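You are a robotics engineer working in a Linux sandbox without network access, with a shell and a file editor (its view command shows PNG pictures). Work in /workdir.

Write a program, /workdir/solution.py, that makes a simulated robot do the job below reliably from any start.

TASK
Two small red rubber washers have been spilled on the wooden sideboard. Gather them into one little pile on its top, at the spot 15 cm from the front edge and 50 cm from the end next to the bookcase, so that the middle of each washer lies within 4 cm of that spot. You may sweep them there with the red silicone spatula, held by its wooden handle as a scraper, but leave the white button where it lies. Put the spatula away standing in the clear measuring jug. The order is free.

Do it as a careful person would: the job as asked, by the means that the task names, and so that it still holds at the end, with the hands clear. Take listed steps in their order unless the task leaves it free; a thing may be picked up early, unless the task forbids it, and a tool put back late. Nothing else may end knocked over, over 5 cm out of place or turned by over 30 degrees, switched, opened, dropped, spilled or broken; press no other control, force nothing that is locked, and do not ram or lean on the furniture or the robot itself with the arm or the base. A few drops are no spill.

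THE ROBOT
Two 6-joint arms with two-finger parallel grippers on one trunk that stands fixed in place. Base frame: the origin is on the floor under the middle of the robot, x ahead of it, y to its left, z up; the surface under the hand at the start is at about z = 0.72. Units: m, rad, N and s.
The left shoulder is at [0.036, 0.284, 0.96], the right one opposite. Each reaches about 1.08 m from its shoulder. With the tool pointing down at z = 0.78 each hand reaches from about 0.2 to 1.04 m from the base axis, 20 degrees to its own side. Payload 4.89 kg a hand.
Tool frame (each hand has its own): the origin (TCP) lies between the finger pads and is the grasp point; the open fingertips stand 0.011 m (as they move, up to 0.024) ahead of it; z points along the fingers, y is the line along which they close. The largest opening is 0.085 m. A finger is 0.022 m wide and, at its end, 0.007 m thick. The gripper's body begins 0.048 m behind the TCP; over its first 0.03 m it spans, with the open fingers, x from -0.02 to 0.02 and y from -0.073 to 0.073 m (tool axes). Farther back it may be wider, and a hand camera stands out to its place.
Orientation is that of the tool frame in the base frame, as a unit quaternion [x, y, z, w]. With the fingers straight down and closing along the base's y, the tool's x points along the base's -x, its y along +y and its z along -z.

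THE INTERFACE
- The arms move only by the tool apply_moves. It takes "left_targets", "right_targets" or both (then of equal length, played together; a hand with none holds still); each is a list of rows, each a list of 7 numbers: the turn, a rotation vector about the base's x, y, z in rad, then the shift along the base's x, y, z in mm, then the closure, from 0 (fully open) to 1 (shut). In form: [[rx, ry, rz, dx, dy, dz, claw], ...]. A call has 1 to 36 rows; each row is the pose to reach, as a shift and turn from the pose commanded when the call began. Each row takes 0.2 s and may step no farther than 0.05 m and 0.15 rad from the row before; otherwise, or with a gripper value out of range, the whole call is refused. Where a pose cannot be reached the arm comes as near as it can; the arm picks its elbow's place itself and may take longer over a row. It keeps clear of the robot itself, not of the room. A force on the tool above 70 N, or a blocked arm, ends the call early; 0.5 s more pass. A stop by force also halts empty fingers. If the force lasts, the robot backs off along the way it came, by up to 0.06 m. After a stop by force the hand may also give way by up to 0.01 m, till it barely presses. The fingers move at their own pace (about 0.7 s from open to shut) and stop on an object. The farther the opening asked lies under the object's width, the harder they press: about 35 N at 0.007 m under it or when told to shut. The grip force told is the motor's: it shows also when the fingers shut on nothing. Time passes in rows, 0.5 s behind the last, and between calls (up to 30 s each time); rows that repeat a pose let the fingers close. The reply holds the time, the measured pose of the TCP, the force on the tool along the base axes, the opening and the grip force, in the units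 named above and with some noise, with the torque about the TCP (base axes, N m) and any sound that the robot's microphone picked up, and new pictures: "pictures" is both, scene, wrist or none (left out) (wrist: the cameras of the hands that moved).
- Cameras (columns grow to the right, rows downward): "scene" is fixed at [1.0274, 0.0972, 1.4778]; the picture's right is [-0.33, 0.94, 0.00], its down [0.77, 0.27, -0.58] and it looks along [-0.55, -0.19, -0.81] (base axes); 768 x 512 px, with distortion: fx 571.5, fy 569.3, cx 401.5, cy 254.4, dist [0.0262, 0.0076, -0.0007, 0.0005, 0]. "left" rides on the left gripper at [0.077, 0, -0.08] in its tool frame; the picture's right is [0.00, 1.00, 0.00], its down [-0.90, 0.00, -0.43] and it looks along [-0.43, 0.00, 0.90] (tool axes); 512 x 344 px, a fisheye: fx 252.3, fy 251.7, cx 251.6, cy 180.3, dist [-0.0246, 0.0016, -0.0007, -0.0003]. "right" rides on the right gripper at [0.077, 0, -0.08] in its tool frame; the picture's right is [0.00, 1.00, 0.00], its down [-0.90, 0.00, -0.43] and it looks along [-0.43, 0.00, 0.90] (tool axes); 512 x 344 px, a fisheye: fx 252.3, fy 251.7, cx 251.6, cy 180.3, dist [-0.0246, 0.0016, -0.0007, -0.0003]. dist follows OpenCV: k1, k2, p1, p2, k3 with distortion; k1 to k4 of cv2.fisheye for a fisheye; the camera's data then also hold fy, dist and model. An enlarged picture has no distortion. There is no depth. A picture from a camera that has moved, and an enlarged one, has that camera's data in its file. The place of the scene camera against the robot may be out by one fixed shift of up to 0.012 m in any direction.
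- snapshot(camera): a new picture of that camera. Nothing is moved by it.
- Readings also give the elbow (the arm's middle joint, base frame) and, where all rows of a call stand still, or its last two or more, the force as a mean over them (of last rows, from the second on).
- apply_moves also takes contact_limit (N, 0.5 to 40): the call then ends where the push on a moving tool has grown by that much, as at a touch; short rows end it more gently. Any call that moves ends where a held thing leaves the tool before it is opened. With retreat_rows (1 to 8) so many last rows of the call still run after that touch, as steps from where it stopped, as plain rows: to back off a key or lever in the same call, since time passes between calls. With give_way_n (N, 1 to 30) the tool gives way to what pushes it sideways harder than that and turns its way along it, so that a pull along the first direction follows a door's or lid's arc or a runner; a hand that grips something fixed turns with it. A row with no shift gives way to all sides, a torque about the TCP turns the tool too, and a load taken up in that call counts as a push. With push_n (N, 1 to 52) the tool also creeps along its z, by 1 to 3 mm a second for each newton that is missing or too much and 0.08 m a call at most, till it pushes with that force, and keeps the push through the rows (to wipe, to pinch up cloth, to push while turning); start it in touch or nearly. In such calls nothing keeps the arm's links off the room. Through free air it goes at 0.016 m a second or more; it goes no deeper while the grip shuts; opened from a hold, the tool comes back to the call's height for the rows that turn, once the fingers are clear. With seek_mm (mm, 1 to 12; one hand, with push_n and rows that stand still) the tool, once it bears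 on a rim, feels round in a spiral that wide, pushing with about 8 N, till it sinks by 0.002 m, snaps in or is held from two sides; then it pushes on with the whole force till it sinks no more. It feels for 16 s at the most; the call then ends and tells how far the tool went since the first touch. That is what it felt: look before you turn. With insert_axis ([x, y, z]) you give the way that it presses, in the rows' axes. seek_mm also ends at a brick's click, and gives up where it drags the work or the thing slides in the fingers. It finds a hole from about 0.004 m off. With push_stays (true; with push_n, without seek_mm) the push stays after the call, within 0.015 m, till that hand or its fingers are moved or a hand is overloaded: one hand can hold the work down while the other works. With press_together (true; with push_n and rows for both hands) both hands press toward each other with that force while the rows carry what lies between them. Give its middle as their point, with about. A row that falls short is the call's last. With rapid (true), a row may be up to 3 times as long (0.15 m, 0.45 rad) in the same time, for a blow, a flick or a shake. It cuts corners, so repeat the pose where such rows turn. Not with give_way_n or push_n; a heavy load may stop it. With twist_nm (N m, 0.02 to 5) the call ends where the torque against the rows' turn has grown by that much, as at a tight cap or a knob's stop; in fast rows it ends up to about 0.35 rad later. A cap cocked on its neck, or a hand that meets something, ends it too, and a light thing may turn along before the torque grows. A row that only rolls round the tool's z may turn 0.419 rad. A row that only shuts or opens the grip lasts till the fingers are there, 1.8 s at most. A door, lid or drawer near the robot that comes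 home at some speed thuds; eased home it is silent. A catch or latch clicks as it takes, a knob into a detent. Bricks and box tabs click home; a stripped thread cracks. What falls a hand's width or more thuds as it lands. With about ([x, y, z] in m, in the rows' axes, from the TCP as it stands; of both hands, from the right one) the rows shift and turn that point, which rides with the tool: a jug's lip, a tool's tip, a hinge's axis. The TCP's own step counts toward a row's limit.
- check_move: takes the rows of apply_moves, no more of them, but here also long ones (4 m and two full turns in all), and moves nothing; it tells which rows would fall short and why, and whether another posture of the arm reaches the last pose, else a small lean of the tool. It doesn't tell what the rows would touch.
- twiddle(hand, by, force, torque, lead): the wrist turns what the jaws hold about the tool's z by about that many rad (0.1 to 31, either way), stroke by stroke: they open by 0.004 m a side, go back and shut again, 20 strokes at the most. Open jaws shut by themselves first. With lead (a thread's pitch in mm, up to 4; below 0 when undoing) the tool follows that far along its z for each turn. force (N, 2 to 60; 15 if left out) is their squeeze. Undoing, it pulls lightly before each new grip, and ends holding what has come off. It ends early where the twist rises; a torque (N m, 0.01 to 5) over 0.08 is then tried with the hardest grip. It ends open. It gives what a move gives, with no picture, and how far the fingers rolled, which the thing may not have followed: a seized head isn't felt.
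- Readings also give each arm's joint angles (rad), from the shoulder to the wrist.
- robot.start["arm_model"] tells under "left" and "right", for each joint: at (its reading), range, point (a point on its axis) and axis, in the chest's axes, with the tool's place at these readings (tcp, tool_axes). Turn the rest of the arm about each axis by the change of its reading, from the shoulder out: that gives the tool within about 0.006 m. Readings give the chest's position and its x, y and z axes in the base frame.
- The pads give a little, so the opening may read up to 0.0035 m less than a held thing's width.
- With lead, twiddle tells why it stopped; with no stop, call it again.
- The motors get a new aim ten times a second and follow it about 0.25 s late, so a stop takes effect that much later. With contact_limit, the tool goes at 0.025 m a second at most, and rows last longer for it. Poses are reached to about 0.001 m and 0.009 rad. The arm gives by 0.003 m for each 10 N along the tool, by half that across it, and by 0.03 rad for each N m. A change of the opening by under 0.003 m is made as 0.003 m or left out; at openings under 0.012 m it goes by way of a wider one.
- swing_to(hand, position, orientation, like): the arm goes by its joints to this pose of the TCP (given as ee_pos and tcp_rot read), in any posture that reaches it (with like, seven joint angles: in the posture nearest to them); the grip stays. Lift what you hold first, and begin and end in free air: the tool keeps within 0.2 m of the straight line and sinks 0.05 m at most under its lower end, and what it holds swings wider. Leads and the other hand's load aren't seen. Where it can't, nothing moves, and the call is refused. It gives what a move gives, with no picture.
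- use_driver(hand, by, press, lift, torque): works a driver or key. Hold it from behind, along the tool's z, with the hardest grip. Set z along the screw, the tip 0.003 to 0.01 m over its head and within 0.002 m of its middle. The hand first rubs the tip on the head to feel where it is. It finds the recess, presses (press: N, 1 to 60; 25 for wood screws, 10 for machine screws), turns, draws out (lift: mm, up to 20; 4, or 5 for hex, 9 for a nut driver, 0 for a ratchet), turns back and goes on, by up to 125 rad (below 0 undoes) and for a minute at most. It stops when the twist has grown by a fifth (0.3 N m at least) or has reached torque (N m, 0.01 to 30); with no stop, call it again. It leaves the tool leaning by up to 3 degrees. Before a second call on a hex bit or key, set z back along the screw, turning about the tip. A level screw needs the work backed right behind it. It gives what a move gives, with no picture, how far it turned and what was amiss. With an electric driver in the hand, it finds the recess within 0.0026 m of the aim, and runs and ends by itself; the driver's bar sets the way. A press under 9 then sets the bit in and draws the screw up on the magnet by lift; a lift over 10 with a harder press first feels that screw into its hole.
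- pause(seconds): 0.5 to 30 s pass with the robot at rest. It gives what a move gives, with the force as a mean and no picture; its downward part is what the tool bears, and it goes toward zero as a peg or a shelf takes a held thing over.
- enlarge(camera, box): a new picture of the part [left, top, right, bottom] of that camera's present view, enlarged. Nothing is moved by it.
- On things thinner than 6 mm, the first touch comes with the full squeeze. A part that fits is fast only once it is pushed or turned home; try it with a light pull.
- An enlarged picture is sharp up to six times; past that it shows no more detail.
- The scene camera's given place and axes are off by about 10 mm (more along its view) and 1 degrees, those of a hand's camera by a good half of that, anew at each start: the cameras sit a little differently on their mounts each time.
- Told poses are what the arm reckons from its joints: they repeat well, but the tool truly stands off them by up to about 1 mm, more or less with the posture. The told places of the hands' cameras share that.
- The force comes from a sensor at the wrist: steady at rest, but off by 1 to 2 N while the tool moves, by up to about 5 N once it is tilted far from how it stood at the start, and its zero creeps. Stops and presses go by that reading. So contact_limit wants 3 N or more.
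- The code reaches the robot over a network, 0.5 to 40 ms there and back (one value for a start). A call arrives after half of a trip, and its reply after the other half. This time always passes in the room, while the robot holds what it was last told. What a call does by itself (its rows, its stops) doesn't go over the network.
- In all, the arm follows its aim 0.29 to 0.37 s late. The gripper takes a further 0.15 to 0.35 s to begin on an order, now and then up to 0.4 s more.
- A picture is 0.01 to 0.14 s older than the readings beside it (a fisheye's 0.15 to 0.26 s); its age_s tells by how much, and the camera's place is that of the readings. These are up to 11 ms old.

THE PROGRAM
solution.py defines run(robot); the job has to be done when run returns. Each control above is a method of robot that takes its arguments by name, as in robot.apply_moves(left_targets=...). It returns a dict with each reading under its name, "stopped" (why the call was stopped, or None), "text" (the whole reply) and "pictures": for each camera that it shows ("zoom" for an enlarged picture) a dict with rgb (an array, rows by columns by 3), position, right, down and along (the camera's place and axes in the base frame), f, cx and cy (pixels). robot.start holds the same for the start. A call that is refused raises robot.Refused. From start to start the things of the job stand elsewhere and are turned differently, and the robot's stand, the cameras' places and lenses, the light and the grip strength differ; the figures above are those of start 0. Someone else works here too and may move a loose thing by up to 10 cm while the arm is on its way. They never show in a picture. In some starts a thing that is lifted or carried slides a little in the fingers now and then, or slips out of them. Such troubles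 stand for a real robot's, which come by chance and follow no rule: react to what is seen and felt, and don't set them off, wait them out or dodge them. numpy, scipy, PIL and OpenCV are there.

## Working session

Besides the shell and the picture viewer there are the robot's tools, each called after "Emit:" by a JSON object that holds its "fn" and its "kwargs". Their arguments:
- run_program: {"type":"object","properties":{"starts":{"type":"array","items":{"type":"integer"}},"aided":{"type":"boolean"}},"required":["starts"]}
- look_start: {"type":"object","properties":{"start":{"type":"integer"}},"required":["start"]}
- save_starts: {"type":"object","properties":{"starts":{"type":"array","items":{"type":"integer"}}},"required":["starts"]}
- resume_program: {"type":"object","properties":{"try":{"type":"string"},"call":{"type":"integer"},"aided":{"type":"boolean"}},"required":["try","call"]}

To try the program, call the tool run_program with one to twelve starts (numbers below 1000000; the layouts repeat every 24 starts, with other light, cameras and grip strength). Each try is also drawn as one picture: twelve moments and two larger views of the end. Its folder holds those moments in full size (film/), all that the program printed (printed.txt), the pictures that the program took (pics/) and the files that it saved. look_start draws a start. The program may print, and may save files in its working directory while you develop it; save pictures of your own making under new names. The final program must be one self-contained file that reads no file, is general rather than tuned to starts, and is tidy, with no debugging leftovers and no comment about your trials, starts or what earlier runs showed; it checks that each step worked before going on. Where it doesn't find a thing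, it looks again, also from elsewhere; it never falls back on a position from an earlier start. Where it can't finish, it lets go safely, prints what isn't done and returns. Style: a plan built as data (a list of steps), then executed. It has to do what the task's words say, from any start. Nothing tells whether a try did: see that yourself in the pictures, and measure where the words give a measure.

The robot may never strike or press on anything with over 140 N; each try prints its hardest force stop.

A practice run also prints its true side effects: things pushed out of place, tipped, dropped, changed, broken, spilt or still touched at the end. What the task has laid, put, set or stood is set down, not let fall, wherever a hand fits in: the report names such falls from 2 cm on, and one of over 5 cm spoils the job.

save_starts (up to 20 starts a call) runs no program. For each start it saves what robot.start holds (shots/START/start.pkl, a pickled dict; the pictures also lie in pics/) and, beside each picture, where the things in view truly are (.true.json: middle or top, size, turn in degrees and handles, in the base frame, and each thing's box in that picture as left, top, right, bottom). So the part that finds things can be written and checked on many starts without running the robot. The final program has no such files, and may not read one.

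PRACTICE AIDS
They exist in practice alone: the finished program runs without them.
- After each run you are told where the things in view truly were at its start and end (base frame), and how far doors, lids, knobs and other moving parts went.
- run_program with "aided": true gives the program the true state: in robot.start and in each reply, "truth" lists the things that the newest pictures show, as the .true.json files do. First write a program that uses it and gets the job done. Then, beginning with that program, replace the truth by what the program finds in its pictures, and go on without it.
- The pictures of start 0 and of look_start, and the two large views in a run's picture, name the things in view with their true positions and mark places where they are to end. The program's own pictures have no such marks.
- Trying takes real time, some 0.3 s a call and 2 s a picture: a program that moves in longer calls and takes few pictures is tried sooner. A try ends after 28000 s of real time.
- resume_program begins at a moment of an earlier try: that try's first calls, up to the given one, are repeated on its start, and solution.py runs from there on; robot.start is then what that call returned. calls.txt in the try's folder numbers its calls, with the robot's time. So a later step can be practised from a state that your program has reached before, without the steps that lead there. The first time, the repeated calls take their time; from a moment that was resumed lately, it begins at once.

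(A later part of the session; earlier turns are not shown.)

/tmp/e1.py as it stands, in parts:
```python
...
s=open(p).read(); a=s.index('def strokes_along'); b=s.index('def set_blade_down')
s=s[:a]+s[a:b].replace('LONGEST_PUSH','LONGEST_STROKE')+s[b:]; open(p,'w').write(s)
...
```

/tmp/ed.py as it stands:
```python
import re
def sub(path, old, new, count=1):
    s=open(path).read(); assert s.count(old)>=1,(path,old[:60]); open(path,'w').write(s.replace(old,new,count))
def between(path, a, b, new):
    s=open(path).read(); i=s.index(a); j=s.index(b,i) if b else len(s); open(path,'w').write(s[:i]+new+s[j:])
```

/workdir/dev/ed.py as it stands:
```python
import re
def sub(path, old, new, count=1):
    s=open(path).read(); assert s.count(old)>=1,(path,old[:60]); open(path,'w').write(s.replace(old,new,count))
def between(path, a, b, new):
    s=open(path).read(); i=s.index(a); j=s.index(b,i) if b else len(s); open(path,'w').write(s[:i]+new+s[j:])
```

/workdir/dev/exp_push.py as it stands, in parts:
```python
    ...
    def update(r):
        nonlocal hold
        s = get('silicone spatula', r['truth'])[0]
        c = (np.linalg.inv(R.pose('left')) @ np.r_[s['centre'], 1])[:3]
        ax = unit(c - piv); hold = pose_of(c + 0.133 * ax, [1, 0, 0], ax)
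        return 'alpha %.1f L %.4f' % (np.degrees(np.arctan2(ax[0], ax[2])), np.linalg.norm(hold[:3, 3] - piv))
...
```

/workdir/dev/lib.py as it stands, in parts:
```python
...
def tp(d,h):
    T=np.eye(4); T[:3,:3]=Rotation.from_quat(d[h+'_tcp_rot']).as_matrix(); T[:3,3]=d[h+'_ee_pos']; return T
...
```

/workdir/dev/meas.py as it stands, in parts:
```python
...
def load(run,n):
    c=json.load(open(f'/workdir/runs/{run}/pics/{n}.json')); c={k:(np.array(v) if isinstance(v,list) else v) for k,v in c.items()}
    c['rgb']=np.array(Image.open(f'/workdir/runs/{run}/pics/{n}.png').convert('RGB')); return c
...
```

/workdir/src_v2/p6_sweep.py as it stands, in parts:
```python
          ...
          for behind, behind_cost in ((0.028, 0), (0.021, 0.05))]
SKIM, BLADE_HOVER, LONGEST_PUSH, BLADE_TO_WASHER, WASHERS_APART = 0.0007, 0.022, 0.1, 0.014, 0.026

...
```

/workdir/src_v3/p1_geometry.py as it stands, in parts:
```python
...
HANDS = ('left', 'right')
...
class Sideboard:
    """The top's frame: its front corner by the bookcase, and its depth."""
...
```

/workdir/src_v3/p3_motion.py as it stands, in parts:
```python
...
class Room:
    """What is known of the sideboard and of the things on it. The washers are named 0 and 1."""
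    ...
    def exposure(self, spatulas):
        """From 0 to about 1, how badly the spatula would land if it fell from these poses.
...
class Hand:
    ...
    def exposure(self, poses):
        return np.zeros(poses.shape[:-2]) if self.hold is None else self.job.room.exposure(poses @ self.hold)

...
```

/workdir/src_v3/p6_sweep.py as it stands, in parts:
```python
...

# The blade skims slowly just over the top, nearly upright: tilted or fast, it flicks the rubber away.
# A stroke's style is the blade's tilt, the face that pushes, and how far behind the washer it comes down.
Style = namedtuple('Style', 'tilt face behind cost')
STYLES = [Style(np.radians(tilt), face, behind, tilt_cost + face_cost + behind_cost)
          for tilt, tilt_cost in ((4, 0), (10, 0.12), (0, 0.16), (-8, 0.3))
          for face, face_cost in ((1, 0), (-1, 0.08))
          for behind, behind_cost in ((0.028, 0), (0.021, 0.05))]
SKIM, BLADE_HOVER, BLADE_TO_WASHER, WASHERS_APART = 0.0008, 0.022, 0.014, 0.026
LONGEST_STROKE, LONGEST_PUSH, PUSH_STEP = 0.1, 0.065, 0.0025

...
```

```bash
cd /workdir; python - <<'E'
exec(open('dev/ed.py').read())
P='src/p6_sweep.py'
between(P,'# The blade skims slowly','Style = namedtuple',"""# The blade skims just over the top with its tip ahead, like a scraper. A stroke's style is the
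# blade's tilt, the face that pushes, and how far behind the washer it comes down.
""")
sub(P,"((4, 0), (10, 0.12), (0, 0.16), (-8, 0.3))","((11, 0), (4, 0.06), (0, 0.18), (-8, 0.35))")
sub(P,"= 0.0008, 0.022","= 0.0007, 0.022")
sub(P,"= 0.1, 0.065, 0.0025","= 0.1, 0.045, 0.005")
E
cp -r src src_v4; sh dev/build.sh
```

```text
(no output)
```

Emit:
{"fn": "run_program", "kwargs": {"starts": [65,66,67,68,69,70,71,72,73,74,75,76]}}

```text
start 65: the program ran to its end; ended at 161 s after 86 calls; force stops 0; side effects: none; picture: runs/029_start65/film.png
truly, at the start (base frame, m): tap washer middle [0.533, -0.233, 0.722], turned -46.0 degrees; teak sideboard top top [0.971, 0.019, 0.72], turned -135.0 degrees; tap washer middle [0.701, -0.054, 0.722], turned 162.0 degrees; silicone spatula middle [0.769, -0.014, 0.726], turned 132.0 degrees; metronome rod middle [0.486, -0.373, 0.855], turned to 0.0 degrees (shut -32.0, open 32.0); metronome middle [0.53, -0.417, 0.825], turned -135.0 degrees; metronome catch middle [0.481, -0.368, 0.782], slid to 0.0 (shut 0.0, open 0.04); coat button middle [0.704, -0.357, 0.722], turned 45.0 degrees; metronome key middle [0.476, -0.471, 0.75], turned to 0.0 degrees (shut 0.0, open 360.0); measuring jug middle [0.996, 0.052, 0.792], turned -152.0 degrees; top teak sideboard drawer middle [0.551, -0.306, 0.597], slid to 0.0 (shut 0.0, open 0.338)
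truly, at the end (base frame, m): tap washer middle [0.704, -0.131, 0.722], turned -42.0 degrees; teak sideboard top top [0.971, 0.019, 0.72], turned -135.0 degrees; tap washer middle [0.73, -0.139, 0.722], turned 161.0 degrees; silicone spatula middle [0.97, 0.063, 0.843], turned -7.0 degrees; book middle [0.338, -0.687, 1.216], turned -135.0 degrees
truly, parts that move: metronome rod turns from -32 (shut) to 32 (open) degrees: 0 at the start, 0 to 0 on the way, 0 at the end; metronome catch slides from 0 (shut) to 40 (open) mm: 0 at the start, 0 to 0 on the way, 0 at the end; metronome key turns from 0 (shut) to 360 (open) degrees: 0 at the start, 0 to 0 on the way, 0 at the end; top teak sideboard drawer slides from 0 (shut) to 338 (open) mm: 0 at the start, 0 to 0 on the way, 0 at the end; record player tone arm turns from 0 (shut) to 44 (open) degrees: 0 at the start, 0 to 0 on the way, 0 at the end; right teak sideboard door turns from 0 (shut) to 108 (open) degrees: 0 at the start, 0 to 0 on the way, 0 at the end
Done: the washers lie at the spot
Done: the spatula stands in the jug
Done: the hands are clear

start 66: the program ran to its end; ended at 184 s after 95 calls; force stops 0; side effects: none; picture: runs/029_start66/film.png
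truly, at the start (base frame, m): tap washer middle [0.568, -0.188, 0.722], turned 7.0 degrees; teak sideboard top top [1.006, 0.054, 0.72], turned -135.0 degrees; tap washer middle [0.778, 0.035, 0.722], turned 139.0 degrees; silicone spatula middle [0.935, -0.012, 0.726], turned -147.0 degrees; water jug top [1.062, 0.242, 0.724], turned 144.0 degrees; metronome rod middle [0.522, -0.338, 0.855], turned to 0.0 degrees (shut -32.0, open 32.0); metronome catch middle [0.516, -0.332, 0.782], slid to 0.0 (shut 0.0, open 0.04); metronome middle [0.566, -0.382, 0.825], turned -135.0 degrees; metronome key middle [0.512, -0.436, 0.75], turned to 0.0 degrees (shut 0.0, open 360.0); coat button middle [0.831, -0.23, 0.722], turned 45.0 degrees; top teak sideboard drawer middle [0.587, -0.271, 0.597], slid to 0.0 (shut 0.0, open 0.338)
truly, at the end (base frame, m): tap washer middle [0.733, -0.1, 0.722], turned 11.0 degrees; teak sideboard top top [1.006, 0.054, 0.72], turned -135.0 degrees; tap washer middle [0.76, -0.107, 0.722], turned 139.0 degrees; silicone spatula middle [1.03, 0.218, 0.844], turned 36.0 degrees; water jug top [1.062, 0.242, 0.724], turned 144.0 degrees; book middle [0.374, -0.651, 1.216], turned -135.0 degrees; book middle [0.364, -0.675, 1.215], turned -135.0 degrees; book middle [0.346, -0.685, 1.219], turned -135.0 degrees
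truly, parts that move: metronome rod turns from -32 (shut) to 32 (open) degrees: 0 at the start, 0 to 0 on the way, 0 at the end; metronome catch slides from 0 (shut) to 40 (open) mm: 0 at the start, 0 to 0 on the way, 0 at the end; metronome key turns from 0 (shut) to 360 (open) degrees: 0 at the start, 0 to 0 on the way, 0 at the end; top teak sideboard drawer slides from 0 (shut) to 338 (open) mm: 0 at the start, 0 to 0 on the way, 0 at the end; record player tone arm turns from 0 (shut) to 44 (open) degrees: 0 at the start, 0 to 0 on the way, 0 at the end; right teak sideboard door turns from 0 (shut) to 108 (open) degrees: 0 at the start, 0 to 0 on the way, 0 at the end; middle teak sideboard drawer slides from 0 (shut) to 338 (open) mm: 0 at the start, 0 to 0 on the way, 0 at the end
Done: the washers lie at the spot
Done: the spatula stands in the jug
Done: the hands are clear

start 67: the program ran to its end; ended at 198 s after 109 calls; force stops 0; side effects: none; picture: runs/029_start67/film.png
truly, at the start (base frame, m): tap washer middle [0.522, -0.236, 0.722], turned -63.0 degrees; teak sideboard top top [1.006, 0.054, 0.72], turned -135.0 degrees; tap washer middle [0.765, 0.004, 0.722], turned 67.0 degrees; silicone spatula middle [0.94, 0.139, 0.726], turned -56.0 degrees; water jug top [1.066, 0.242, 0.724], turned -16.0 degrees; metronome rod middle [0.522, -0.338, 0.855], turned to 0.0 degrees (shut -32.0, open 32.0); metronome middle [0.566, -0.382, 0.825], turned -135.0 degrees; metronome catch middle [0.516, -0.332, 0.782], slid to 0.0 (shut 0.0, open 0.04); coat button middle [0.826, -0.235, 0.722], turned 45.0 degrees; top teak sideboard drawer middle [0.587, -0.271, 0.597], slid to 0.0 (shut 0.0, open 0.338)
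truly, at the end (base frame, m): tap washer middle [0.731, -0.102, 0.722], turned -60.0 degrees; teak sideboard top top [1.006, 0.054, 0.72], turned -135.0 degrees; tap washer middle [0.755, -0.1, 0.722], turned 65.0 degrees; silicone spatula middle [1.025, 0.261, 0.842], turned -24.0 degrees; water jug top [1.066, 0.242, 0.724], turned -16.0 degrees; book middle [0.374, -0.651, 1.216], turned -135.0 degrees; book middle [0.364, -0.675, 1.215], turned -135.0 degrees; book middle [0.346, -0.685, 1.219], turned -135.0 degrees
truly, parts that move: metronome rod turns from -32 (shut) to 32 (open) degrees: 0 at the start, 0 to 0 on the way, 0 at the end; metronome catch slides from 0 (shut) to 40 (open) mm: 0 at the start, 0 to 0 on the way, 0 at the end; top teak sideboard drawer slides from 0 (shut) to 338 (open) mm: 0 at the start, 0 to 0 on the way, 0 at the end; record player tone arm turns from 0 (shut) to 44 (open) degrees: 0 at the start, 0 to 0 on the way, 0 at the end; metronome key turns from 0 (shut) to 360 (open) degrees: 0 at the start, 0 to 0 on the way, 0 at the end; right teak sideboard door turns from 0 (shut) to 108 (open) degrees: 0 at the start, 0 to 0 on the way, 0 at the end; record player platter turns from 0 (shut) to 360 (open) degrees: 0 at the start, 0 to 0 on the way, 0 at the end
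Trying to take the spatula by its handle: the spatula slipped out of the fingers.
Done: the washers lie at the spot
Done: the spatula stands in the jug
Done: the hands are clear

start 68: the program ran to its end; ended at 174 s after 94 calls; force stops 0; side effects: none; picture: runs/029_start68/film.png
truly, at the start (base frame, m): tap washer middle [0.505, -0.274, 0.722], turned -40.0 degrees; teak sideboard top top [0.971, 0.019, 0.72], turned -135.0 degrees; tap washer middle [0.683, -0.085, 0.722], turned -67.0 degrees; silicone spatula middle [0.782, -0.201, 0.726], turned -131.0 degrees; water jug top [1.049, 0.21, 0.724], turned 154.0 degrees; metronome rod middle [0.486, -0.373, 0.855], turned to 0.0 degrees (shut -32.0, open 32.0); metronome middle [0.53, -0.417, 0.825], turned -135.0 degrees; metronome catch middle [0.481, -0.368, 0.782], slid to 0.0 (shut 0.0, open 0.04); coat button middle [0.651, -0.41, 0.722], turned 45.0 degrees; top teak sideboard drawer middle [0.551, -0.306, 0.597], slid to 0.0 (shut 0.0, open 0.338)
truly, at the end (base frame, m): tap washer middle [0.698, -0.146, 0.722], turned -17.0 degrees; teak sideboard top top [0.971, 0.019, 0.72], turned -135.0 degrees; tap washer middle [0.725, -0.139, 0.722], turned -70.0 degrees; silicone spatula middle [1.011, 0.198, 0.843], turned 18.0 degrees; book middle [0.338, -0.687, 1.216], turned -135.0 degrees
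truly, parts that move: metronome rod turns from -32 (shut) to 32 (open) degrees: 0 at the start, 0 to 0 on the way, 0 at the end; metronome catch slides from 0 (shut) to 40 (open) mm: 0 at the start, 0 to 0 on the way, 0 at the end; top teak sideboard drawer slides from 0 (shut) to 338 (open) mm: 0 at the start, 0 to 0 on the way, 0 at the end; record player tone arm turns from 0 (shut) to 44 (open) degrees: 0 at the start, 0 to 0 on the way, 0 at the end; metronome key turns from 0 (shut) to 360 (open) degrees: 0 at the start, 0 to 0 on the way, 0 at the end; middle teak sideboard drawer slides from 0 (shut) to 338 (open) mm: 0 at the start, 0 to 0 on the way, 0 at the end; record player platter turns from 0 (shut) to 360 (open) degrees: 0 at the start, 0 to 0 on the way, 0 at the end
Done: the washers lie at the spot
Done: the spatula stands in the jug
Done: the hands are clear

start 69: the program ran to its end; ended at 190 s after 103 calls; force stops 0; side effects: none; picture: runs/029_start69/film.png
truly, at the start (base frame, m): tap washer middle [0.536, 0.202, 0.722], turned 153.0 degrees; teak sideboard top top [0.673, 0.7, 0.72], turned -90.0 degrees; tap washer middle [0.554, 0.301, 0.722], turned 145.0 degrees; silicone spatula middle [0.536, 0.579, 0.726], turned -139.0 degrees; water jug top [0.796, 0.743, 0.724], turned -64.0 degrees; metronome rod middle [0.608, 0.08, 0.855], turned to 0.0 degrees (shut -32.0, open 32.0); metronome catch middle [0.6, 0.08, 0.782], slid to 0.0 (shut 0.0, open 0.04); metronome middle [0.67, 0.08, 0.825], turned -90.0 degrees; metronome key middle [0.67, 0.004, 0.75], turned to 0.0 degrees (shut 0.0, open 360.0); coat button middle [0.75, 0.209, 0.722], turned 90.0 degrees; top teak sideboard drawer middle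 [0.606, 0.173, 0.597], slid to 0.0 (shut 0.0, open 0.338)
truly, at the end (base frame, m): tap washer middle [0.599, 0.388, 0.722], turned 154.0 degrees; teak sideboard top top [0.673, 0.7, 0.72], turned -90.0 degrees; tap washer middle [0.605, 0.412, 0.722], turned 145.0 degrees; silicone spatula middle [0.783, 0.704, 0.843], turned 71.0 degrees; water jug top [0.796, 0.742, 0.724], turned -64.0 degrees; book middle [0.725, -0.246, 1.216], turned -90.0 degrees; book middle [0.729, -0.29, 1.219], turned -90.0 degrees; book middle [0.735, -0.269, 1.215], turned -90.0 degrees; book middle [0.732, -0.218, 1.221], turned -90.0 degrees; book middle [0.729, -0.346, 1.208], turned -90.0 degrees; book middle [0.734, -0.314, 1.21], turned -90.0 degrees; book middle [0.728, -0.38, 1.218], turned -90.0 degrees; book middle [0.731, -0.406, 1.21], turned -90.0 degrees; book middle [0.728, -0.43, 1.212], turned -90.0 degrees; book middle [0.729, -0.453, 1.215], turned -90.0 degrees; book middle [0.737, -0.458, 1.543], turned -90.0 degrees
truly, parts that move: metronome rod turns from -32 (shut) to 32 (open) degrees: 0 at the start, 0 to 0 on the way, 0 at the end; metronome catch slides from 0 (shut) to 40 (open) mm: 0 at the start, 0 to 0 on the way, 0 at the end; metronome key turns from 0 (shut) to 360 (open) degrees: 0 at the start, 0 to 0 on the way, 0 at the end; top teak sideboard drawer slides from 0 (shut) to 338 (open) mm: 0 at the start, 0 to 0 on the way, 0 at the end; right teak sideboard door turns from 0 (shut) to 108 (open) degrees: 0 at the start, 0 to 0 on the way, 0 at the end
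Trying to take the spatula by its handle: the spatula slipped out of the fingers.
Done: the washers lie at the spot
Done: the spatula stands in the jug
Done: the hands are clear

start 70: the program ran to its end; ended at 255 s after 136 calls; force stops 0; side effects: none; picture: runs/029_start70/film.png
truly, at the start (base frame, m): tap washer middle [0.347, -0.456, 0.722], turned 109.0 degrees; teak sideboard top top [0.971, 0.019, 0.72], turned -135.0 degrees; tap washer middle [0.626, -0.15, 0.722], turned -26.0 degrees; silicone spatula middle [0.851, -0.178, 0.726], turned 81.0 degrees; water jug top [1.024, 0.044, 0.724], turned -118.0 degrees; metronome rod middle [0.486, -0.373, 0.855], turned to 0.0 degrees (shut -32.0, open 32.0); metronome catch middle [0.481, -0.368, 0.782], slid to 0.0 (shut 0.0, open 0.04); metronome middle [0.53, -0.417, 0.825], turned -135.0 degrees; metronome key middle [0.476, -0.471, 0.75], turned to 0.0 degrees (shut 0.0, open 360.0); coat button middle [0.691, -0.369, 0.722], turned 45.0 degrees; top teak sideboard drawer middle [0.551, -0.306, 0.597], slid to 0.0 (shut 0.0, open 0.338); measuring jug middle [1.017, 0.031, 0.792], turned -118.0 degrees
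truly, at the end (base frame, m): tap washer middle [0.701, -0.157, 0.722], turned 108.0 degrees; teak sideboard top top [0.971, 0.019, 0.72], turned -135.0 degrees; tap washer middle [0.717, -0.133, 0.722], turned -25.0 degrees; silicone spatula middle [0.983, 0.062, 0.848], turned -21.0 degrees; water jug top [1.024, 0.044, 0.724], turned -118.0 degrees; book middle [0.338, -0.687, 1.216], turned -135.0 degrees
truly, parts that move: metronome rod turns from -32 (shut) to 32 (open) degrees: 0 at the start, 0 to 0 on the way, 0 at the end; metronome catch slides from 0 (shut) to 40 (open) mm: 0 at the start, 0 to 0 on the way, 0 at the end; metronome key turns from 0 (shut) to 360 (open) degrees: 0 at the start, 0 to 0 on the way, 0 at the end; top teak sideboard drawer slides from 0 (shut) to 338 (open) mm: 0 at the start, 0 to 0 on the way, 0 at the end; record player tone arm turns from 0 (shut) to 44 (open) degrees: 0 at the start, 0 to 0 on the way, 0 at the end; right teak sideboard door turns from 0 (shut) to 108 (open) degrees: 0 at the start, 0 to 0 on the way, 0 at the end
Trying to take the spatula by its handle: the spatula slipped out of the fingers.
Done: the washers lie at the spot
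Done: the spatula stands in the jug
Done: the hands are clear

start 71: the program ran to its end; ended at 207 s after 125 calls; force stops 0; side effects: bowl scraper on the floor; picture: runs/029_start71/film.png
truly, at the start (base frame, m): tap washer middle [0.549, -0.228, 0.722], turned 45.0 degrees; teak sideboard top top [1.042, 0.09, 0.72], turned -135.0 degrees; tap washer middle [0.762, -0.016, 0.722], turned 45.0 degrees; silicone spatula middle [0.714, -0.093, 0.726], turned 130.0 degrees; water jug top [0.934, 0.153, 0.724], turned 34.0 degrees; metronome rod middle [0.557, -0.302, 0.855], turned to 0.0 degrees (shut -32.0, open 32.0); metronome catch middle [0.552, -0.297, 0.782], slid to 0.0 (shut 0.0, open 0.04); metronome middle [0.601, -0.346, 0.825], turned -135.0 degrees; metronome key middle [0.547, -0.4, 0.75], turned to 0.0 degrees (shut 0.0, open 360.0); coat button middle [0.747, -0.313, 0.722], turned 45.0 degrees; top teak sideboard drawer middle [0.622, -0.235, 0.597], slid to 0.0 (shut 0.0, open 0.338)
truly, at the end (base frame, m): tap washer middle [0.549, -0.228, 0.722], turned 45.0 degrees; teak sideboard top top [1.042, 0.09, 0.72], turned -135.0 degrees; tap washer middle [0.789, -0.066, 0.722], turned 44.0 degrees; silicone spatula middle [1.0, 0.351, 0.007], turned -37.0 degrees; book middle [0.409, -0.616, 1.216], turned -135.0 degrees; book middle [0.4, -0.639, 1.215], turned -135.0 degrees; book middle [0.381, -0.65, 1.219], turned -135.0 degrees; book middle [0.368, -0.67, 1.21], turned -135.0 degrees; book middle [0.341, -0.69, 1.208], turned -135.0 degrees
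truly, parts that move: metronome rod turns from -32 (shut) to 32 (open) degrees: 0 at the start, 0 to 0 on the way, 0 at the end; metronome catch slides from 0 (shut) to 40 (open) mm: 0 at the start, 0 to 0 on the way, 0 at the end; metronome key turns from 0 (shut) to 360 (open) degrees: 0 at the start, 0 to 0 on the way, 0 at the end; top teak sideboard drawer slides from 0 (shut) to 338 (open) mm: 0 at the start, 0 to 0 on the way, 0 at the end; middle teak sideboard drawer slides from 0 (shut) to 338 (open) mm: 0 at the start, 0 to 0 on the way, 0 at the end; right teak sideboard door turns from 0 (shut) to 108 (open) degrees: 0 at the start, 0 to 0 on the way, 0 at the end
Trying to sweep the washers together at the spot: the spatula slipped out of the fingers.
Trying to sweep the washers together at the spot: the spatula slipped out of the fingers.
Not done: the washers lie at the spot
Not done: the spatula stands in the jug
Done: the hands are clear

start 72: the program ran to its end; ended at 177 s after 86 calls; force stops 0; side effects: none; picture: runs/029_start72/film.png
truly, at the start (base frame, m): tap washer middle [0.567, -0.197, 0.722], turned -36.0 degrees; tap washer middle [0.638, -0.115, 0.722], turned -48.0 degrees; silicone spatula middle [0.798, -0.167, 0.726], turned -122.0 degrees; water jug top [0.73, -0.022, 0.724], turned 47.0 degrees; metronome rod middle [0.486, -0.373, 0.855], turned to 0.0 degrees (shut -32.0, open 32.0); metronome catch middle [0.481, -0.368, 0.782], slid to 0.0 (shut 0.0, open 0.04); metronome middle [0.53, -0.417, 0.825], turned -135.0 degrees; measuring jug middle [0.74, -0.011, 0.792], turned 47.0 degrees; metronome key middle [0.476, -0.471, 0.75], turned to 0.0 degrees (shut 0.0, open 360.0); coat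 button middle [0.682, -0.378, 0.722], turned 45.0 degrees; top teak sideboard drawer middle [0.551, -0.306, 0.597], slid to 0.0 (shut 0.0, open 0.338)
truly, at the end (base frame, m): tap washer middle [0.705, -0.138, 0.722], turned -36.0 degrees; tap washer middle [0.728, -0.143, 0.722], turned -49.0 degrees; silicone spatula middle [0.694, -0.043, 0.842], turned 27.0 degrees; water jug top [0.73, -0.022, 0.724], turned 48.0 degrees; book middle [0.338, -0.687, 1.216], turned -135.0 degrees
truly, parts that move: metronome rod turns from -32 (shut) to 32 (open) degrees: 0 at the start, 0 to 0 on the way, 0 at the end; metronome catch slides from 0 (shut) to 40 (open) mm: 0 at the start, 0 to 0 on the way, 0 at the end; metronome key turns from 0 (shut) to 360 (open) degrees: 0 at the start, 0 to 0 on the way, 0 at the end; top teak sideboard drawer slides from 0 (shut) to 338 (open) mm: 0 at the start, 0 to 0 on the way, 0 at the end; record player tone arm turns from 0 (shut) to 44 (open) degrees: 0 at the start, 0 to 0 on the way, 0 at the end; middle teak sideboard drawer slides from 0 (shut) to 338 (open) mm: 0 at the start, 0 to 0 on the way, 0 at the end
Done: the washers lie at the spot
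Done: the spatula stands in the jug
Done: the hands are clear

start 73: the program ran to its end; ended at 170 s after 90 calls; force stops 0; side effects: none; picture: runs/029_start73/film.png
truly, at the start (base frame, m): tap washer middle [0.53, -0.251, 0.722], turned 99.0 degrees; teak sideboard top top [0.971, 0.019, 0.72], turned -135.0 degrees; tap washer middle [0.633, -0.163, 0.722], turned 151.0 degrees; silicone spatula middle [0.784, -0.199, 0.726], turned -150.0 degrees; water jug top [0.769, 0.005, 0.724], turned -125.0 degrees; metronome rod middle [0.486, -0.373, 0.855], turned to 0.0 degrees (shut -32.0, open 32.0); metronome middle [0.53, -0.417, 0.825], turned -135.0 degrees; coat button middle [0.645, -0.416, 0.722], turned 45.0 degrees; measuring jug middle [0.761, -0.006, 0.792], turned -125.0 degrees; metronome catch middle [0.481, -0.368, 0.782], slid to 0.0 (shut 0.0, open 0.04)
truly, at the end (base frame, m): tap washer middle [0.697, -0.149, 0.722], turned 99.0 degrees; teak sideboard top top [0.971, 0.019, 0.72], turned -135.0 degrees; tap washer middle [0.721, -0.14, 0.722], turned 144.0 degrees; silicone spatula middle [0.735, -0.016, 0.843], turned 30.0 degrees; water jug top [0.769, 0.005, 0.724], turned -125.0 degrees; book middle [0.338, -0.687, 1.216], turned -135.0 degrees
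truly, parts that move: metronome rod turns from -32 (shut) to 32 (open) degrees: 0 at the start, 0 to 0 on the way, 0 at the end; metronome catch slides from 0 (shut) to 40 (open) mm: 0 at the start, 0 to 0 on the way, 0 at the end; record player tone arm turns from 0 (shut) to 44 (open) degrees: 0 at the start, 0 to 0 on the way, 0 at the end; metronome key turns from 0 (shut) to 360 (open) degrees: 0 at the start, 0 to 0 on the way, 0 at the end; top teak sideboard drawer slides from 0 (shut) to 338 (open) mm: 0 at the start, 0 to 0 on the way, 0 at the end; middle teak sideboard drawer slides from 0 (shut) to 338 (open) mm: 0 at the start, 0 to 0 on the way, 0 at the end; right teak sideboard door turns from 0 (shut) to 108 (open) degrees: 0 at the start, 0 to 0 on the way, 0 at the end
Done: the washers lie at the spot
Done: the spatula stands in the jug
Done: the hands are clear

start 74: the program ran to its end; ended at 186 s after 100 calls; force stops 0; side effects: none; picture: runs/029_start74/film.png
truly, at the start (base frame, m): tap washer middle [0.529, -0.255, 0.722], turned 114.0 degrees; teak sideboard top top [0.971, 0.019, 0.72], turned -135.0 degrees; tap washer middle [0.807, 0.046, 0.722], turned 88.0 degrees; silicone spatula middle [0.822, -0.18, 0.726], turned -123.0 degrees; water jug top [1.039, 0.155, 0.724], turned -86.0 degrees; metronome rod middle [0.486, -0.373, 0.855], turned to 0.0 degrees (shut -32.0, open 32.0); metronome middle [0.53, -0.417, 0.825], turned -135.0 degrees; metronome catch middle [0.481, -0.368, 0.782], slid to 0.0 (shut 0.0, open 0.04); coat button middle [0.696, -0.365, 0.722], turned 45.0 degrees; top teak sideboard drawer middle [0.551, -0.306, 0.597], slid to 0.0 (shut 0.0, open 0.338)
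truly, at the end (base frame, m): tap washer middle [0.709, -0.147, 0.722], turned 114.0 degrees; teak sideboard top top [0.971, 0.019, 0.72], turned -135.0 degrees; tap washer middle [0.733, -0.14, 0.722], turned 87.0 degrees; silicone spatula middle [1.001, 0.145, 0.843], turned 15.0 degrees; book middle [0.338, -0.687, 1.216], turned -135.0 degrees
truly, parts that move: metronome rod turns from -32 (shut) to 32 (open) degrees: 0 at the start, 0 to 0 on the way, 0 at the end; metronome catch slides from 0 (shut) to 40 (open) mm: 0 at the start, 0 to 0 on the way, 0 at the end; top teak sideboard drawer slides from 0 (shut) to 338 (open) mm: 0 at the start, 0 to 0 on the way, 0 at the end; record player tone arm turns from 0 (shut) to 44 (open) degrees: 0 at the start, 0 to 0 on the way, 0 at the end; metronome key turns from 0 (shut) to 360 (open) degrees: 0 at the start, 0 to 0 on the way, 0 at the end; middle teak sideboard drawer slides from 0 (shut) to 338 (open) mm: 0 at the start, 0 to 0 on the way, 0 at the end
Done: the washers lie at the spot
Done: the spatula stands in the jug
Done: the hands are clear

start 75: the program ran to its end; ended at 373 s after 196 calls; force stops 0; side effects: none; picture: runs/029_start75/film.png
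truly, at the start (base frame, m): tap washer middle [0.364, -0.415, 0.722], turned -102.0 degrees; teak sideboard top top [0.971, 0.019, 0.72], turned -135.0 degrees; tap washer middle [0.626, -0.173, 0.722], turned -67.0 degrees; silicone spatula middle [0.737, -0.072, 0.726], turned 133.0 degrees; water jug top [1.051, 0.141, 0.724], turned -151.0 degrees; metronome rod middle [0.486, -0.373, 0.855], turned to 0.0 degrees (shut -32.0, open 32.0); metronome middle [0.53, -0.417, 0.825], turned -135.0 degrees; metronome catch middle [0.481, -0.368, 0.782], slid to 0.0 (shut 0.0, open 0.04); coat button middle [0.667, -0.393, 0.722], turned 45.0 degrees; metronome key middle [0.476, -0.471, 0.75], turned to 0.0 degrees (shut 0.0, open 360.0)
truly, at the end (base frame, m): tap washer middle [0.703, -0.161, 0.722], turned -103.0 degrees; teak sideboard top top [0.971, 0.019, 0.72], turned -135.0 degrees; tap washer middle [0.72, -0.133, 0.722], turned -68.0 degrees; silicone spatula middle [1.01, 0.14, 0.844], turned 0.0 degrees; water jug top [1.051, 0.141, 0.724], turned -151.0 degrees; book middle [0.338, -0.687, 1.216], turned -135.0 degrees
truly, parts that move: metronome rod turns from -32 (shut) to 32 (open) degrees: 0 at the start, 0 to 0 on the way, 0 at the end; metronome catch slides from 0 (shut) to 40 (open) mm: 0 at the start, 0 to 0 on the way, 0 at the end; metronome key turns from 0 (shut) to 360 (open) degrees: 0 at the start, 0 to 0 on the way, 0 at the end; record player tone arm turns from 0 (shut) to 44 (open) degrees: 0 at the start, 0 to 0 on the way, 0 at the end; top teak sideboard drawer slides from 0 (shut) to 338 (open) mm: 0 at the start, 0 to 0 on the way, 0 at the end; right teak sideboard door turns from 0 (shut) to 108 (open) degrees: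 0 at the start, 0 to 0 on the way, 0 at the end; middle teak sideboard drawer slides from 0 (shut) to 338 (open) mm: 0 at the start, 0 to 0 on the way, 0 at the end
Trying to sweep the washers together at the spot: the spatula slipped out of the fingers.
Trying to take the spatula by its handle: the spatula slipped out of the fingers.
Trying to sweep the washers together at the spot: the spatula slipped out of the fingers.
Trying to take the spatula by its handle: the spatula slipped out of the fingers.
Done: the washers lie at the spot
Done: the spatula stands in the jug
Done: the hands are clear

start 76: the program ran to its end; ended at 180 s after 92 calls; force stops 0; side effects: none; picture: runs/029_start76/film.png
truly, at the start (base frame, m): tap washer middle [0.56, -0.209, 0.722], turned 129.0 degrees; teak sideboard top top [0.971, 0.019, 0.72], turned -135.0 degrees; tap washer middle [0.756, 0.015, 0.722], turned -46.0 degrees; silicone spatula middle [0.919, -0.095, 0.726], turned -166.0 degrees; water jug top [1.0, 0.229, 0.724], turned 86.0 degrees; metronome rod middle [0.486, -0.373, 0.855], turned to 0.0 degrees (shut -32.0, open 32.0); metronome middle [0.53, -0.417, 0.825], turned -135.0 degrees; metronome catch middle [0.481, -0.368, 0.782], slid to 0.0 (shut 0.0, open 0.04); coat button middle [0.803, -0.258, 0.722], turned 45.0 degrees; measuring jug middle [1.001, 0.243, 0.792], turned 86.0 degrees; top teak sideboard drawer middle [0.551, -0.306, 0.597], slid to 0.0 (shut 0.0, open 0.338)
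truly, at the end (base frame, m): tap washer middle [0.704, -0.139, 0.722], turned 129.0 degrees; teak sideboard top top [0.971, 0.019, 0.72], turned -135.0 degrees; tap washer middle [0.728, -0.146, 0.722], turned -46.0 degrees; silicone spatula middle [0.972, 0.198, 0.844], turned 47.0 degrees; book middle [0.338, -0.687, 1.216], turned -135.0 degrees
truly, parts that move: metronome rod turns from -32 (shut) to 32 (open) degrees: 0 at the start, 0 to 0 on the way, 0 at the end; metronome catch slides from 0 (shut) to 40 (open) mm: 0 at the start, 0 to 0 on the way, 0 at the end; top teak sideboard drawer slides from 0 (shut) to 338 (open) mm: 0 at the start, 0 to 0 on the way, 0 at the end; record player tone arm turns from 0 (shut) to 44 (open) degrees: 0 at the start, 0 to 0 on the way, 0 at the end; right teak sideboard door turns from 0 (shut) to 108 (open) degrees: 0 at the start, 0 to 0 on the way, 0 at the end; middle teak sideboard drawer slides from 0 (shut) to 338 (open) mm: 0 at the start, 0 to 0 on the way, 0 at the end
Done: the washers lie at the spot
Done: the spatula stands in the jug
Done: the hands are clear
```

```bash
cd /workdir; export OMP_NUM_THREADS=1; cat dev/slips.py dev/show.py; python dev/slips.py 029_start{67,69,70,71,75} 2>&1 | cut -c1-220
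```

```text
"""slips.py RUNS: pose at each slip and where the spatula ended"""
exec(open('/workdir/dev/lib.py').read())
np.set_printoptions(legacy='1.25',suppress=True,linewidth=200)
for run in sys.argv[1:]:
    log=pickle.load(open(f'/workdir/runs/{run}/log.pkl','rb')); T=true_board(int(run.split('start')[1])); d={}; hold=0; ev=[]
    for i,(n,k,r) in enumerate(log):
        prev=dict(d); d.update(r)
        if n!='apply_moves': continue
        h='left' if 'left_targets' in k else 'right'; H=r['state']['holds'][HANDS.index(h)]
        if H is None: continue
        hold+=d['clock']-prev['clock']
        if d[h+'_grip_width']<.01:
            S=tp(d,h)@H; nxt=next((t for _,_,q in log[i+1:] for t in q.get('truth') or [] if t['name']=='silicone spatula'),None)
            ev.append('  %d %s t%.0f held%.0f tip%s axis%s -> %s yaw %s'%(i,'>'.join(x[:9] for x in r['stack'] if x!='move'),d['clock'],hold,(1000*T.local(S[:3,3])).round().astype(int),(T.axes@S[:3,2]).round(2),nxt and (1000*T.local(nxt['centre'])).round().astype(int),nxt and round((nxt['yaw']-np.degrees(azimuth(T.along))+180)%360-180)))
    print(run,'hold %.0f'%hold); print('\n'.join(ev)) if ev else None
"""show.py RUN [from to]: one line per call"""
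exec(open('/workdir/dev/lib.py').read())
np.set_printoptions(legacy='1.25',suppress=True,linewidth=200)
run=sys.argv[1]; log=pickle.load(open(f'/workdir/runs/{run}/log.pkl','rb')); T=true_board(int(run.split('start')[1])); d={}
a,b=(list(map(int,sys.argv[2:4]))+[0,999][len(sys.argv)-2:])[:2]
for i,(n,k,r) in enumerate(log):
    d.update(r)
    if not a<=i<=b or i==0: continue
    st='>'.join(x[:9] for x in r['stack'] if x not in('<listcomp>','move'))
    if n=='snapshot':
        if k['camera']=='scene': continue
        sp=[t for t in r.get('truth') or [] if t['name']=='silicone spatula']; h=k['camera']; H=log[min(i+2,len(log)-1)][2]['state']['holds'][HANDS.index(h)]; s=''
        if sp and H is not None:
            c=carry(np.linalg.inv(tp(d,h)),np.array([sp[0]['centre']]))[0]; s='mid true %s est %s'%((1000*c).round(),(1000*(H[:3,3]-.133*H[:3,2])).round())
        print(i,st,h[0],s)
    else:
        h='left' if 'left_targets' in k else 'right'; P=tp(d,h); H=r['state']['holds'][HANDS.index(h)]
        print(i,st,h[0],'t%.0f'%d['clock'],(1000*T.local(P[:3,3])).round().astype(int),'' if H is None else 'tip%s'%(1000*T.local((P@H)[:3,3])).round().astype(int),'w%.0f'%(1000*d[h+'_grip_width']),'F%.0f'%np.linalg.norm(d[h+'_force']),(r['stopped'] or '')[:SL] if (SL:=int(sys.argv[4]) if len(sys.argv)>4 else 14) else '')
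029_start67 hold 108
  25 take_spat>lay_down>travel t53 held3 tip[778 180  42] axis[-0.  1.  0.] -> None yaw None
029_start69 hold 89
  37 take_spat>pick_up t72 held11 tip[657 171  43] axis[-0.31  0.95  0.  ] -> None yaw None
029_start70 hold 140
  24 take_spat>pick_up t51 held1 tip[684 198  42] axis[ 0.81 -0.59  0.  ] -> None yaw None
029_start71 hold 41
  39 sweep>travel t76 held16 tip[524 214  36] axis[-0.03  0.91 -0.42] -> None yaw None
  63 sweep t121 held41 tip[519 132  18] axis[-0.02  0.06 -1.  ] -> None yaw None
029_start75 hold 188
  44 sweep t92 held32 tip[434 121   1] axis[ 0.17  0.08 -0.98] -> None yaw None
  57 take_spat>lay_down>travel t121 held41 tip[389 106  42] axis[-0.92  0.39  0.  ] -> None yaw None
  87 sweep t174 held63 tip[448 128   1] axis[ 0.17  0.08 -0.98] -> None yaw None
  113 take_spat>pick_up t224 held80 tip[547 184  41] axis[ 0.01  1.   -0.  ] -> None yaw None
```

View /workdir/runs/029_start71/film.png

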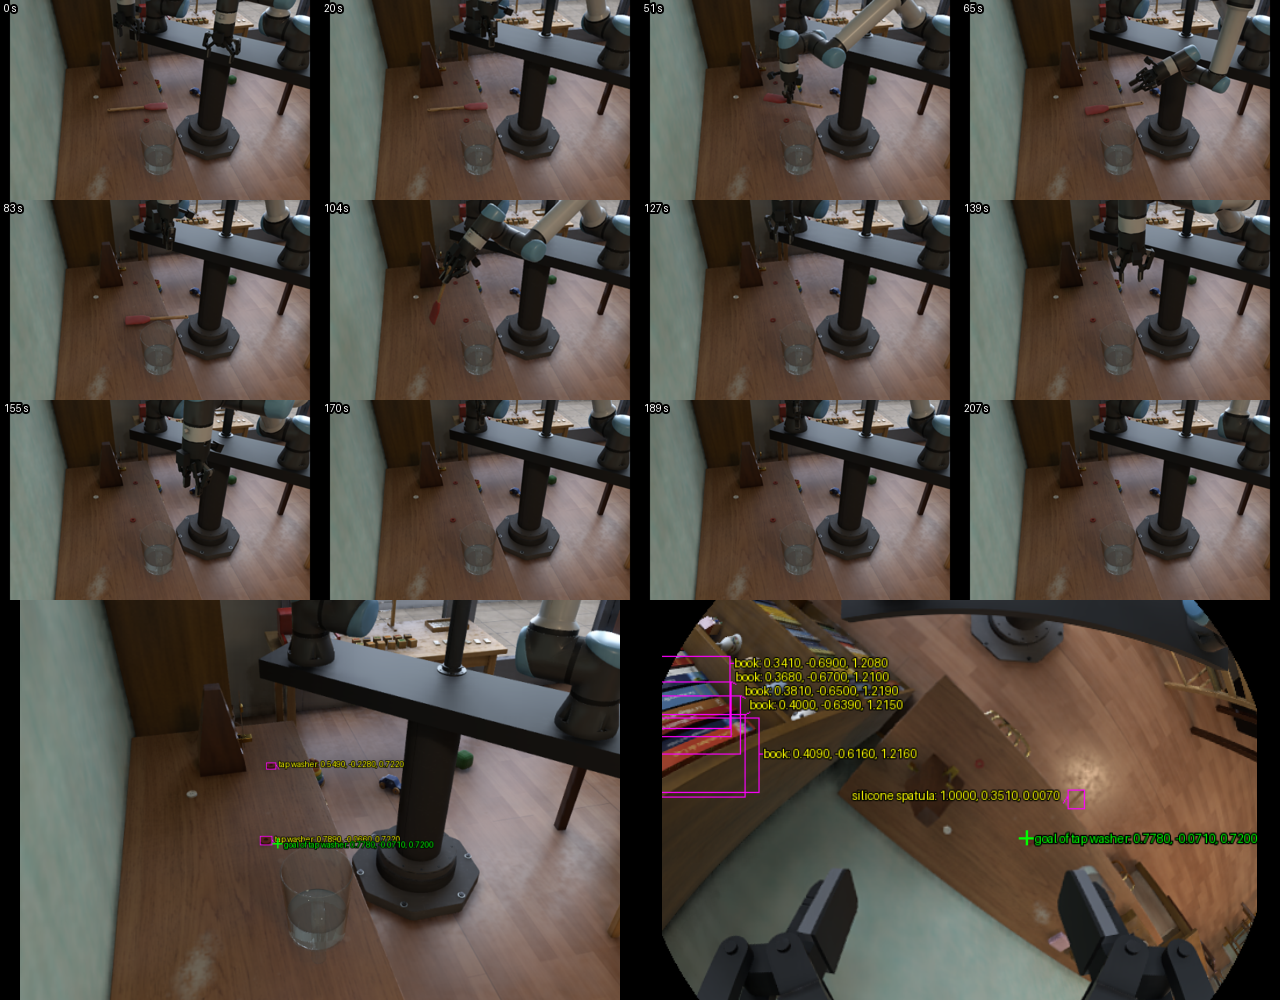

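```bash
cd /workdir; export OMP_NUM_THREADS=1; cat dev/mock.py; cat > dev/expo.py <<'E'
"""expo.py RUNS: seconds held and exposed seconds by phase, from real logs"""
exec(open('/workdir/dev/lib.py').read())
import collections
tot=collections.defaultdict(lambda:np.zeros(3))
for run in sys.argv[1:]:
    log=pickle.load(open(f'/workdir/runs/{run}/log.pkl','rb')); d={}; E=0; end=None
    for i,(n,k,r) in enumerate(log):
        prev=dict(d); d.update(r)
        if 'state' not in r or not r['state']['board'] or 'clock' not in r: continue
        st=r['state']; room=Room(); vars(room).update(st); room.board=Sideboard(st['board']['corner'],st['board']['backward'],st['board']['depth'])
        for h,H in zip(HANDS,st['holds']):
            if H is None: continue
            dt=d['clock']-prev['clock']; P=tp(prev,h); rows=np.array(k.get(h+'_targets',[[0]*7]),float)
            Q=np.tile(np.eye(4),(len(rows),1,1)); Q[:,:3,:3]=Rotation.from_rotvec(rows[:,:3]).as_matrix()@P[:3,:3]; Q[:,:3,3]=P[:3,3]+rows[:,3:6]/1000
            e=room.exposure(Q@H).mean(); s=[x for x in r['stack'] if x not in('move','<listcomp>','<genexpr>')]; key='>'.join(x[:9] for x in s[:2])
            tot[key]+=[dt,dt*e,1]; E+=dt*e
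    print(run[-2:],'%.0f'%E,end='; ')
print(); N=len(sys.argv)-1
for k,v in sorted(tot.items(),key=lambda kv:-kv[1][1]): print('%-22s held %5.1f exposed %4.1f calls %4.1f'%(k,*(v/N)))
print('sum',(sum(tot.values())/N).round(1))
E
python dev/expo.py 029_start{65..76}
```

```text
"""Kinematic stand-in for the robot, with perception replaced by the truth: tests the planners."""
exec(open('/workdir/dev/lib.py').read())
import traceback
JUGS={16:((0.831,-0.041),-28),17:((1.007,0.058),-152),18:((1.06,0.243),144),23:((0.936,0.154),34)}
class Fake:
    class Refused(Exception): pass
    def __init__(s,n,seed=None):
        s.start=pickle.load(open(f'/workdir/shots/{n}/start.pkl','rb')); s.d={k:v for k,v in s.start.items() if k!='pictures'}
        tr=truth(n); g=lambda k:[t for t in tr if t['name']==k]; s.board=b=true_board(n); f=lambda p,h=0:np.array([p[0],p[1],.72+h])
        s.washers={i:f(t['centre'],.002) for i,t in enumerate(g('tap washer'))}; s.button=f(g('coat button')[0]['centre'],.002); s.metronome=f(g('metronome')[0]['centre'])
        j=(g('water jug')[0]['top'],g('water jug')[0]['yaw']) if g('water jug') else JUGS[n]; s.jug,s.jug_handle=f(j[0]),np.radians(j[1])
        t=g('silicone spatula')[0]; a=np.radians(t['yaw']); s.spatula=lying(f(t['centre'])+(.133-BLADE_MIDDLE)*heading(a),a)
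        s.pose={h:tp(s.d,h) for h in HANDS}; s.held=None; s.stowed=False; s.clock=s.hold_time=s.risk=0; s.t0=time.process_time(); s.calls=0; s.looks=0; s.events=[]; s.by=Counter(); s.rng=np.random.default_rng(seed or 0)
        if seed:
            what=s.rng.choice(['spatula','jug','w0','w1'])
            for _ in range(200):
                sh=s.rng.uniform(.04,.1)*heading(s.rng.uniform(0,7)); R=Room(); R.board=b; R.surveyed=True
                for k in('button','metronome','jug','jug_handle','spatula'): setattr(R,k,getattr(s,k))
                R.washers=dict(s.washers)
                if what=='spatula': new=turned(shifted(s.spatula,sh),s.rng.uniform(-.4,.4)); B=placed(new,spatula_balls()); ig='spatula'
                elif what=='jug': new=s.jug+sh; B=np.array([[*(new+.02*UP),.05],[*(new+.08*UP+.06*heading(s.jug_handle)),.05]]); ig='jug'
                else: ig=int(what[1]); new=s.washers[ig]+sh; B=np.array([[*new,.012]])
                if R.clearances(B,(ig,'sideboard')).min()>.005 and (b.inset(B[:,:3])-B[:,3]).min()>.01 and (what!='jug' or gap(new,b.at(*SPOT))>.11):
                    if ig in(0,1): s.washers[ig]=new
                    else: setattr(s,what,new)
                    s.events.append(f'moved {what} {(b.axes@sh)[:2].round(2)}'); break
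    def apply_moves(s,contact_limit=None,**k):
        (key,rows),=k.items(); h=key[:-8]; A=s.pose[h]; stopped=None; prev=np.zeros(6); s.calls+=1; s.tick(.5+time.process_time()-s.t0); assert len(rows)<=36
        for r in np.array(rows):
            if np.linalg.norm(r[3:6]-prev[3:])>50 or (Rotation.from_rotvec(r[:3])*Rotation.from_rotvec(prev[:3]).inv()).magnitude()>.15: raise s.Refused('step')
            prev=r[:6]; T=np.eye(4); T[:3,:3]=Rotation.from_rotvec(r[:3]).as_matrix()@A[:3,:3]; T[:3,3]=A[:3,3]+r[3:6]/1000; s.tick(.2)
            if s.held and s.held[0]==h:
                S=T@s.held[1]; old=s.spatula
                if abs(S[2,2])>.8 and s.board.inset(S[:3,3])>0:
                    floor=.72+(JUG_FLOOR if gap(S[:3,3],s.jug)<.04 else 0)
                    if S[2,3]<floor-1e-5: assert contact_limit,'rammed'; T[2,3]+=floor-S[2,3]; S=T@s.held[1]; stopped='touch'
                    if S[2,3]<.723 and gap(S[:3,3],old[:3,3])>1e-4:
                        e=unit(level(S[:3,3]-old[:3,3]))
                        for i in (0,1):
                            w=s.washers[i]; a=(w-S[:3,3])@e
                            if 0<a<.014 and abs(np.cross(e,w-S[:3,3])[2])<.028: s.washers[i]=w+(.014-a)*(e+np.cross(UP,e)*s.rng.normal(0,.2))+e*(s.rng.random()<.03)*.018
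                            o=s.washers[1-i]-s.washers[i]
                            if np.linalg.norm(o)<.024: s.washers[1-i]=s.washers[i]+.024*unit(o)
                s.spatula=S
            s.pose[h]=T
            if stopped: break
        c=rows[-1][6]; w=.085*(1-c)
        if c==1:
            if not s.held:
                H=np.linalg.inv(s.pose[h])@s.spatula; tw=np.arcsin(H[1,2])
                if abs(tw)>.05: p=carry(s.pose[h],PAD_MIDDLE[None])[0]; L=gap(p,s.spatula[:3,3]); ax=unit(level(s.spatula[:3,2]-H[1,2]*s.pose[h][:3,1])); s.spatula=lying(p+(L-BLADE_MIDDLE)*ax,azimuth(ax)); s.events.append('tw%.0f'%np.degrees(tw))
                H=np.linalg.inv(s.pose[h])@s.spatula; s.held=(h,H); s.events.append(f'{h[0]}:a{np.degrees(np.arctan2(H[0,2],H[2,2])):.0f},L{np.linalg.norm(H[:3,3]-PAD_MIDDLE):.3f}')
            w=.017 if np.linalg.norm(s.held[1][:3,3])>.1 else .054
        elif s.held and s.held[0]==h:
            s.held=None; s.stowed=abs(s.spatula[2,2])>.8
            s.events.append('jug' if s.stowed else 'laid %s %.0f'%(s.board.local(s.spatula[:3,3])[:2].round(2),np.degrees(np.arctan2(s.spatula[:3,2]@s.board.along,s.spatula[:3,2]@s.board.backward))))
        s.d.update({h+'_ee_pos':s.pose[h][:3,3].copy(),h+'_tcp_rot':Rotation.from_matrix(s.pose[h][:3,:3]).as_quat(),h+'_grip_width':w,'stopped':stopped})
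        s.t0=time.process_time(); return dict(s.d)
    def tick(s,dt):
        s.clock+=dt
        if s.held:
            R=Room(); R.board=s.board; R.metronome=s.metronome; R.jug=s.jug; s.hold_time+=dt
            if gap(s.spatula[:3,3],s.jug)>.04: e=dt*R.exposure(s.spatula); s.risk+=e; s.by[next((f.name for f in traceback.extract_stack()[::-1] if f.name in('stand_in_jug','look_at','travel','sweep','pick_up','lay_down')),'?')[:4]+('J' if any(f.name=='stand_in_jug' for f in traceback.extract_stack()) else '')]+=e
def _note(job,views):
    s,r=job.robot,job.room; s.looks+=1; s.tick(1.5)
    for k in('button','metronome','jug','jug_handle'): setattr(r,k,getattr(s,k))
    r.washers={i:w+level(s.rng.normal(0,.001,3)) for i,w in s.washers.items()}; r.stowed=s.stowed; r.missing=set()
    if not s.held: r.spatula=s.spatula if s.stowed else turned(shifted(s.spatula,level(s.rng.normal(0,.001,3))),s.rng.normal(0,.005))
    return {0,1,'jug','spatula'}
Job.view=lambda job,*a:job
Job.note=_note
find_hold=lambda job,tool,L:job.robot.held[1]
rough_sideboard=lambda v:v[0].robot.board
find_end=fit_edges=lambda v,b:b
calibrate=lambda *a:None
_sb=set_blade_down
def set_blade_down(hand,blade):
    f=sys._getframe(1); st=f.f_locals['stroke'].style
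    hand.job.robot.events.append('%d%s%s'%(round(np.degrees(st.tilt)),'fb'[int(st.face<0)],'*'*int(st.behind<.025))); return _sb(hand,blade)
if __name__=='__main__':
    import io
    for a in sys.argv[1:]:
        n,seed=(list(map(int,a.split(':')))+[None])[:2]; F=Fake(n,seed); t=time.time(); out=io.StringIO()
        try:
            with contextlib.redirect_stdout(out): run(F)
        except Exception: print([(f.name,f.lineno) for f in traceback.extract_tb(sys.exc_info()[2])],repr(sys.exc_info()[1]))
        msgs=Counter(l for l in out.getvalue().splitlines() if not l.startswith('Done'))
        print(a,'%.0fs hold %.0f risk %.0f'%(F.clock,F.hold_time,F.risk),' '.join('%s%.1f'%x for x in F.by.items() if x[1]>.5),'cpu %.0f|'%(time.time()-t),' '.join(F.events),'|',[round(1000*gap(w,F.board.at(*SPOT))) for w in F.washers.values()],dict(msgs) or '',flush=True)
65 28; 66 27; 67 34; 68 29; 69 10; 70 48; 71 14; 72 29; 73 11; 74 12; 75 36; 76 23; 
sweep                  held  39.2 exposed  7.8 calls 11.1
stand_in_              held  10.1 exposed  5.3 calls  1.8
sweep>travel           held  17.5 exposed  5.0 calls  3.5
sweep>set_blade        held  10.2 exposed  3.9 calls  2.5
stand_in_>travel       held   5.8 exposed  2.5 calls  1.2
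take_spat>lay_down     held  10.3 exposed  0.4 calls  2.8
take_spat>pick_up      held   4.5 exposed  0.2 calls  2.8
sum [97.6 25.1 25.8]
```

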